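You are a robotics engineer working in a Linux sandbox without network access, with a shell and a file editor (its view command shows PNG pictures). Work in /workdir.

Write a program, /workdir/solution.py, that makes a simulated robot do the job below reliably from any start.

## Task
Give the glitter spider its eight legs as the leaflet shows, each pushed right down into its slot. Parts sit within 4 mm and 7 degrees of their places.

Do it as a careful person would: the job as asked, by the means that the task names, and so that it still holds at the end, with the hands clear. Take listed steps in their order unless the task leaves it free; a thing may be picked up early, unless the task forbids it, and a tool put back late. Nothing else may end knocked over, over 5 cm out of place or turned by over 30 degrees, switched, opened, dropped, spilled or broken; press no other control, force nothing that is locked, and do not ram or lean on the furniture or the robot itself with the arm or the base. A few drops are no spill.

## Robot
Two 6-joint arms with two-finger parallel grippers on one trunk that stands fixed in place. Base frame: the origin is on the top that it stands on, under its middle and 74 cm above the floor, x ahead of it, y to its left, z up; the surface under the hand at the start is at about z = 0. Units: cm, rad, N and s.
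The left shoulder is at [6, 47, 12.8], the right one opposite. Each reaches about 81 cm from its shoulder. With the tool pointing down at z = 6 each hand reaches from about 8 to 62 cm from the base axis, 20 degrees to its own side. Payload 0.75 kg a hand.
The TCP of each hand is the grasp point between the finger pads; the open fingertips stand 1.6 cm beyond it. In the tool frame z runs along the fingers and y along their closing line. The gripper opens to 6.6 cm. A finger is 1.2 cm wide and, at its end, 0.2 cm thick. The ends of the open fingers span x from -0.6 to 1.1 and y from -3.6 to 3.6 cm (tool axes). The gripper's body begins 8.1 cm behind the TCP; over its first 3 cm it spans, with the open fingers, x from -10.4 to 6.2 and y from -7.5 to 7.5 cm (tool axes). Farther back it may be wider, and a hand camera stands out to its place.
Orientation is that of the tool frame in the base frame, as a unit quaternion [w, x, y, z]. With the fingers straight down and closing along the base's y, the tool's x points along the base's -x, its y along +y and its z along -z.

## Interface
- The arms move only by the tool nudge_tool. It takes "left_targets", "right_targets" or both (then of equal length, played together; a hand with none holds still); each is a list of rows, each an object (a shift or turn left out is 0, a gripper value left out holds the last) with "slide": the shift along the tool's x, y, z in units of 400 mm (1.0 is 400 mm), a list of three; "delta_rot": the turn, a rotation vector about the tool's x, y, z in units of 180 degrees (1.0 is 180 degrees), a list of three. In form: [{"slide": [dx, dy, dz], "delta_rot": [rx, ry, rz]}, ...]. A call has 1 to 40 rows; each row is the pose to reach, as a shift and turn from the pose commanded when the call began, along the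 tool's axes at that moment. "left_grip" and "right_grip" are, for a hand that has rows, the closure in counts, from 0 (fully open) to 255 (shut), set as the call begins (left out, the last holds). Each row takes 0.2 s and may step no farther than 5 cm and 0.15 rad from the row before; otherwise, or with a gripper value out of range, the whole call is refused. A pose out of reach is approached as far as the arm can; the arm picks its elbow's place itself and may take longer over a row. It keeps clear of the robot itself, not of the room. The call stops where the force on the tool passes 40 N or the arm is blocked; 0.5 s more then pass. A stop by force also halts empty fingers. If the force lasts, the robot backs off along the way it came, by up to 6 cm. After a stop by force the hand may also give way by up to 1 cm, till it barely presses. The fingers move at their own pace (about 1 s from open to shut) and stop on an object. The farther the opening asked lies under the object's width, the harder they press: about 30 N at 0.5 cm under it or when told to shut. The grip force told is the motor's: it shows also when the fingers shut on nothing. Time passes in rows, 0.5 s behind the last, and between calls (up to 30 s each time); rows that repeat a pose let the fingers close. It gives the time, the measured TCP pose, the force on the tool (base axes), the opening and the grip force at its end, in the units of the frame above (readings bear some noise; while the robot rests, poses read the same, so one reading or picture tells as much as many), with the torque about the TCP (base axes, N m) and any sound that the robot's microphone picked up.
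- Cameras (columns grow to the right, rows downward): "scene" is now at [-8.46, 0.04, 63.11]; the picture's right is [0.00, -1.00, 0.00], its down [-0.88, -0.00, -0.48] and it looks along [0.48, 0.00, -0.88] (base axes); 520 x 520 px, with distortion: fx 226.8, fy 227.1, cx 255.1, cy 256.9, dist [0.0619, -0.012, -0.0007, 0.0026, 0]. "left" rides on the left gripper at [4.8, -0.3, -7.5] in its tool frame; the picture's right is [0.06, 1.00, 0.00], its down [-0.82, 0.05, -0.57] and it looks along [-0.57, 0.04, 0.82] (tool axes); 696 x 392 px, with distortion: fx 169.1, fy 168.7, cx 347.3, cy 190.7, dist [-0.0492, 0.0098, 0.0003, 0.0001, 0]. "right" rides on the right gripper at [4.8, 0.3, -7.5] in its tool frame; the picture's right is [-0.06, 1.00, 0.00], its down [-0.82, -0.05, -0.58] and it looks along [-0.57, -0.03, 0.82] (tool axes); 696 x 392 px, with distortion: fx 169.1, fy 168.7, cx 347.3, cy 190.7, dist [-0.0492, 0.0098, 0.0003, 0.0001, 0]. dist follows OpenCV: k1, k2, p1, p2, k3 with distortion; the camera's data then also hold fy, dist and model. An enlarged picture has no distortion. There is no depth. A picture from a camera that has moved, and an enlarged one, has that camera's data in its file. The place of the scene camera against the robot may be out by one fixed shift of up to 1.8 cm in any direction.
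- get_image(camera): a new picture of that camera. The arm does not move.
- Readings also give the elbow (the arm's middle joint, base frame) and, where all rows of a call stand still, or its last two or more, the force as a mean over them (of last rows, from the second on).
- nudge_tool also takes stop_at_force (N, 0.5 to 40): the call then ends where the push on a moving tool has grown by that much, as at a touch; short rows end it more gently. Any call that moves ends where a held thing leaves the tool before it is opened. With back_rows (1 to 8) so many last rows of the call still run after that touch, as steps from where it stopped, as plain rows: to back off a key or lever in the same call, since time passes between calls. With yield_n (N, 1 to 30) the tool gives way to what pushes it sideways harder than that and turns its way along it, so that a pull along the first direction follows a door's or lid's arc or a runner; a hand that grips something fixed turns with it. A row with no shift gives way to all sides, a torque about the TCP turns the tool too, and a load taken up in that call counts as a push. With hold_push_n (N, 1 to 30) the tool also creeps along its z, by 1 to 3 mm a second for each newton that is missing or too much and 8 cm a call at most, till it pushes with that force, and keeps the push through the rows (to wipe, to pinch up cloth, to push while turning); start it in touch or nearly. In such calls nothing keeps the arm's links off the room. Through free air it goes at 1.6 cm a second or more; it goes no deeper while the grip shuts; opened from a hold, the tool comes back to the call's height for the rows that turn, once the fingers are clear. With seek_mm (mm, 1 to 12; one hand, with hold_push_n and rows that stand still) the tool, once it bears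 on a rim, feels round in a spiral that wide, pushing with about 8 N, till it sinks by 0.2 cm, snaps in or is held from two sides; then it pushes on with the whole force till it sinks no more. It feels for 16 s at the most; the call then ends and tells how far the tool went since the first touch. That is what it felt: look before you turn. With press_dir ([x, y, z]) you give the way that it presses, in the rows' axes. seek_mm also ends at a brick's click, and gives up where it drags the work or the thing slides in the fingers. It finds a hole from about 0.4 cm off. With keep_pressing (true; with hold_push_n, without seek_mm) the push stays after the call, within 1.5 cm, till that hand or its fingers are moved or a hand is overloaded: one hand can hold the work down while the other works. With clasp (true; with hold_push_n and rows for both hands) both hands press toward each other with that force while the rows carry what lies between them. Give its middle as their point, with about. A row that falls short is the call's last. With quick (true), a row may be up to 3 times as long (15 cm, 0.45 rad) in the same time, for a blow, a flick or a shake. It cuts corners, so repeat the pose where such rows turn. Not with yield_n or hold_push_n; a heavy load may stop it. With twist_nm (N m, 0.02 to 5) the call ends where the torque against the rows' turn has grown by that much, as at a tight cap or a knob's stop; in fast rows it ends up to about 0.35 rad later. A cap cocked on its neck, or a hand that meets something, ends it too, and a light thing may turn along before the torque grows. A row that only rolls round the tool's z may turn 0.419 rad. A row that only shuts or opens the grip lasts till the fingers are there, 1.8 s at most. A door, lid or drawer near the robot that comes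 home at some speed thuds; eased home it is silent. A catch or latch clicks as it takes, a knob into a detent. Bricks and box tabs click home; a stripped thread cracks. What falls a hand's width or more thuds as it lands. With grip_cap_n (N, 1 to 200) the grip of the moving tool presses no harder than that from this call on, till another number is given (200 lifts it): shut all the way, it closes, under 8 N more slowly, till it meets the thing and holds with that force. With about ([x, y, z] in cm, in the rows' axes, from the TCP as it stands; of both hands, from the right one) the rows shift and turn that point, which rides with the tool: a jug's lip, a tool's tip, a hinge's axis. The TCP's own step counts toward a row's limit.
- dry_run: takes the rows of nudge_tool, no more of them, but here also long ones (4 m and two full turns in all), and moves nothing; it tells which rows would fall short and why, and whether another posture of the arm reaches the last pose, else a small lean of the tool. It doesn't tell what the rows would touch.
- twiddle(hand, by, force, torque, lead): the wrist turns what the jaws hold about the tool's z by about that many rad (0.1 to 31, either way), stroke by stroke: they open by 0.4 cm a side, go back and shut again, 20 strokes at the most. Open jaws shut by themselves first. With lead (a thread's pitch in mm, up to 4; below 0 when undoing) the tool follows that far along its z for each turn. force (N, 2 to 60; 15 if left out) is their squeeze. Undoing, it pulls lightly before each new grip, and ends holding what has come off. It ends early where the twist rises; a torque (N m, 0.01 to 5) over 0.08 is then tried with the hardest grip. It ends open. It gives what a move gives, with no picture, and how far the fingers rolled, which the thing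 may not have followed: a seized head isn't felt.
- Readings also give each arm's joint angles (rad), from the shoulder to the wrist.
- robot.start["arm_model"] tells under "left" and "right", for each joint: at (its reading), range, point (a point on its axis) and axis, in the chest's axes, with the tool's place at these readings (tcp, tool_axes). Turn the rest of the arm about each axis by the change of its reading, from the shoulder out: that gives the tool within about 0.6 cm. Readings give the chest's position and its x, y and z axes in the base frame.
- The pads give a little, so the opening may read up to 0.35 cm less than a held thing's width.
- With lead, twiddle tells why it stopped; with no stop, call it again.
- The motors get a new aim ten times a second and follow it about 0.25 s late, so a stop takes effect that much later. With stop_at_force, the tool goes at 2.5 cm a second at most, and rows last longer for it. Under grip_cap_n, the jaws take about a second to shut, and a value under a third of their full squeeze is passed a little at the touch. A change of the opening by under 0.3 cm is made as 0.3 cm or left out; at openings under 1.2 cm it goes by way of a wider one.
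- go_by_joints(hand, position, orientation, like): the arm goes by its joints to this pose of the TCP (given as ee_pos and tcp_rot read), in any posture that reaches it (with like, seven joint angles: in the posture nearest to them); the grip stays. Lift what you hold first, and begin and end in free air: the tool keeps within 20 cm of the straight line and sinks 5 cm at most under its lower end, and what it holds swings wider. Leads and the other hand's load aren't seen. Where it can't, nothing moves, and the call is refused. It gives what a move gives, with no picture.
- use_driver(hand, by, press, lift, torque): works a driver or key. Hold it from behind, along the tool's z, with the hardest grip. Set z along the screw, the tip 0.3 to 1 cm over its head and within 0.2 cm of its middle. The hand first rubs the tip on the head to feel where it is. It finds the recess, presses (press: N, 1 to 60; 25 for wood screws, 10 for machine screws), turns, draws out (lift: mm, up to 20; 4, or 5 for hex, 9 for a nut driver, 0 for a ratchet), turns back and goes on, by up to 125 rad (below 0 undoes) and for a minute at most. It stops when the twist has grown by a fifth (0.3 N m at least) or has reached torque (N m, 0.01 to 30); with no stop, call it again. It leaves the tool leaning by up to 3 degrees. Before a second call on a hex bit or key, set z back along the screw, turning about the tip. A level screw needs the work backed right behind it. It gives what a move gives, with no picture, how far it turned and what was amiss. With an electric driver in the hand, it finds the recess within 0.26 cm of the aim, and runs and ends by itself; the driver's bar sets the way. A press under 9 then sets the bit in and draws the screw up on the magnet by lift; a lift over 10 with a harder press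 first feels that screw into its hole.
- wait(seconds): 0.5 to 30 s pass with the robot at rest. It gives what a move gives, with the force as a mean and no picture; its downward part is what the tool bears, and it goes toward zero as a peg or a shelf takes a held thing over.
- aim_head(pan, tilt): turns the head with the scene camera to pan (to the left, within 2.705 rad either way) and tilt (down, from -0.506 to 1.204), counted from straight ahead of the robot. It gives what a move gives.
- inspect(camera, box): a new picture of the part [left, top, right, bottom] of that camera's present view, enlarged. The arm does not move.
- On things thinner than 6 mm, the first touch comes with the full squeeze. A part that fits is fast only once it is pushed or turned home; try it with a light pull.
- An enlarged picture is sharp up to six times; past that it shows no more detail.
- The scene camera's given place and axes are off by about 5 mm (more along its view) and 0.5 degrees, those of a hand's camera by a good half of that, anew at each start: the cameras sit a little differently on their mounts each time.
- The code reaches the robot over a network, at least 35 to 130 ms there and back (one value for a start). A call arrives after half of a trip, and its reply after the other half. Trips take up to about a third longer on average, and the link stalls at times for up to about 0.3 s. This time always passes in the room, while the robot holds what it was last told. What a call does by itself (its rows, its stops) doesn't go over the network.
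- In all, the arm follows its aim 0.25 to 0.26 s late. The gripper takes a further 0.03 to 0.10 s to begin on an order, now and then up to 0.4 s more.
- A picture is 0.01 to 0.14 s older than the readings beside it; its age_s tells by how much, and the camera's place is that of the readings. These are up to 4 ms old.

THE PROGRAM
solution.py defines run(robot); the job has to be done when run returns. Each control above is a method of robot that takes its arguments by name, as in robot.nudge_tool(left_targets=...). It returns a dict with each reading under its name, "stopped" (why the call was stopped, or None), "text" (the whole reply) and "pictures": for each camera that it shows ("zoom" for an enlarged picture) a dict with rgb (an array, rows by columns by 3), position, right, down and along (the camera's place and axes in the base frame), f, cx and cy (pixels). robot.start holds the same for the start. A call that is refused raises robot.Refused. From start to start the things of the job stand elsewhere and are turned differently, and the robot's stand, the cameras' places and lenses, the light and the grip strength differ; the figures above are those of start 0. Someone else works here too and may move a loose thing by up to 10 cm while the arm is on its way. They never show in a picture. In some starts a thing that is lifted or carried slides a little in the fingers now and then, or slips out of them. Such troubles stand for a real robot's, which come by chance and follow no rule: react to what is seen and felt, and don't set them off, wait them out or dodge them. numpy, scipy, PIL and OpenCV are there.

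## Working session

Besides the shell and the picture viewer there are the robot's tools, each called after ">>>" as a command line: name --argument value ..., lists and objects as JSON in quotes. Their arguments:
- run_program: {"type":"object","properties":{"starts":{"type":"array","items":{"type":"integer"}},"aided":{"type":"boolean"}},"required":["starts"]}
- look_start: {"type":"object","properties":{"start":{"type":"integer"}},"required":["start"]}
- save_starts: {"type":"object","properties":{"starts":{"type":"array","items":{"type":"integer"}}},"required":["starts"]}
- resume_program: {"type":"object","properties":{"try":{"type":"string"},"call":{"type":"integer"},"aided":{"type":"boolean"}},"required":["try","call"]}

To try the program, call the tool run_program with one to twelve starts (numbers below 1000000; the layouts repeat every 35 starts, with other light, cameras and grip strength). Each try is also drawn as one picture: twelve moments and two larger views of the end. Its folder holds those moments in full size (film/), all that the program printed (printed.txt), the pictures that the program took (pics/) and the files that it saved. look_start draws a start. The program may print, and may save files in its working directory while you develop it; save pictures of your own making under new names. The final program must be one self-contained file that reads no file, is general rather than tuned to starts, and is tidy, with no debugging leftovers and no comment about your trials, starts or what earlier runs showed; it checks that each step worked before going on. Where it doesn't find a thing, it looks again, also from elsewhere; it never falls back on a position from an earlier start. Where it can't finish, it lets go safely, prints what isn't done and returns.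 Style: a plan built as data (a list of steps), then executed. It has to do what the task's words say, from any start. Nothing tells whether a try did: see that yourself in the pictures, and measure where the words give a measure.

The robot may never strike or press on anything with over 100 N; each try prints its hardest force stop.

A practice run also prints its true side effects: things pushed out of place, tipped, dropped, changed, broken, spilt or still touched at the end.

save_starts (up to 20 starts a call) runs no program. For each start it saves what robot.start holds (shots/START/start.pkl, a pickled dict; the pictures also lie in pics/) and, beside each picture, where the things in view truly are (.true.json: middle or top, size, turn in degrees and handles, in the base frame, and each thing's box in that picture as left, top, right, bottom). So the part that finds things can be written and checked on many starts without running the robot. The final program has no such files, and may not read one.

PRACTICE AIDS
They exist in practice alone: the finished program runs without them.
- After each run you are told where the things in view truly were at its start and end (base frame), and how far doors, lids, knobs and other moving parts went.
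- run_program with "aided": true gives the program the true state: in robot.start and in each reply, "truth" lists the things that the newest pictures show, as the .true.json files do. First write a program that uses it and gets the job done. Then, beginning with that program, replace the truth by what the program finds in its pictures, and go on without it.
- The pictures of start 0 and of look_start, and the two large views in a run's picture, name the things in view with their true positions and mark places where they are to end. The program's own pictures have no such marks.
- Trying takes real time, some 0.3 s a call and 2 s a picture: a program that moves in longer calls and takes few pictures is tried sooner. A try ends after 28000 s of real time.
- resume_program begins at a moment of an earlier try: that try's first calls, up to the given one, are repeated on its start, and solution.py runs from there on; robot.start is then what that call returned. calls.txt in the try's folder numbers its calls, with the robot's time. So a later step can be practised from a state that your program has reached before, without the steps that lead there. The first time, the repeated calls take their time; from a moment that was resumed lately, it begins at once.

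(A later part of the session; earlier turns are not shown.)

View /workdir/runs/033_start130/film.png

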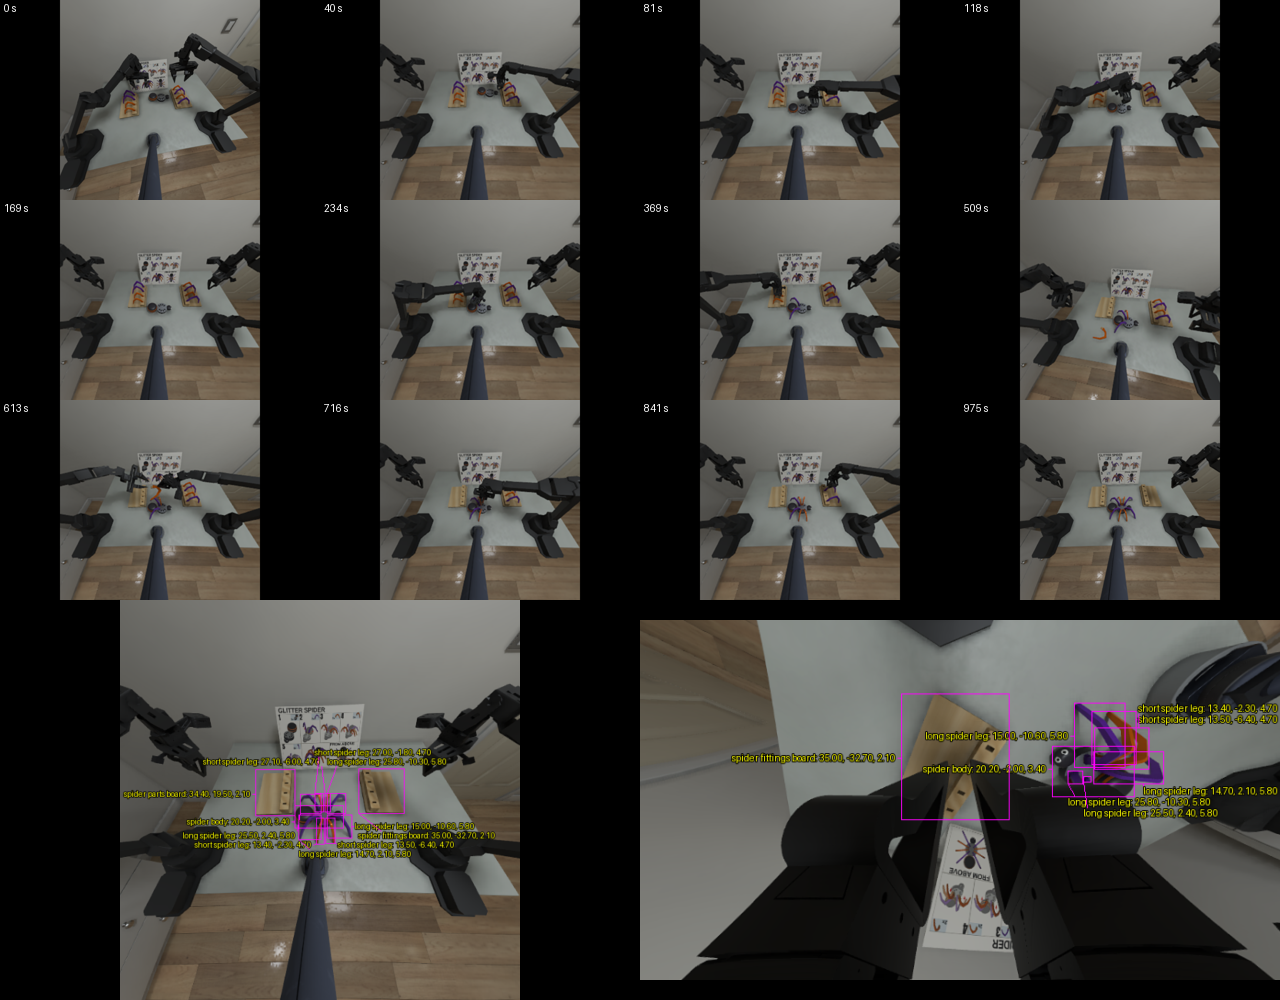

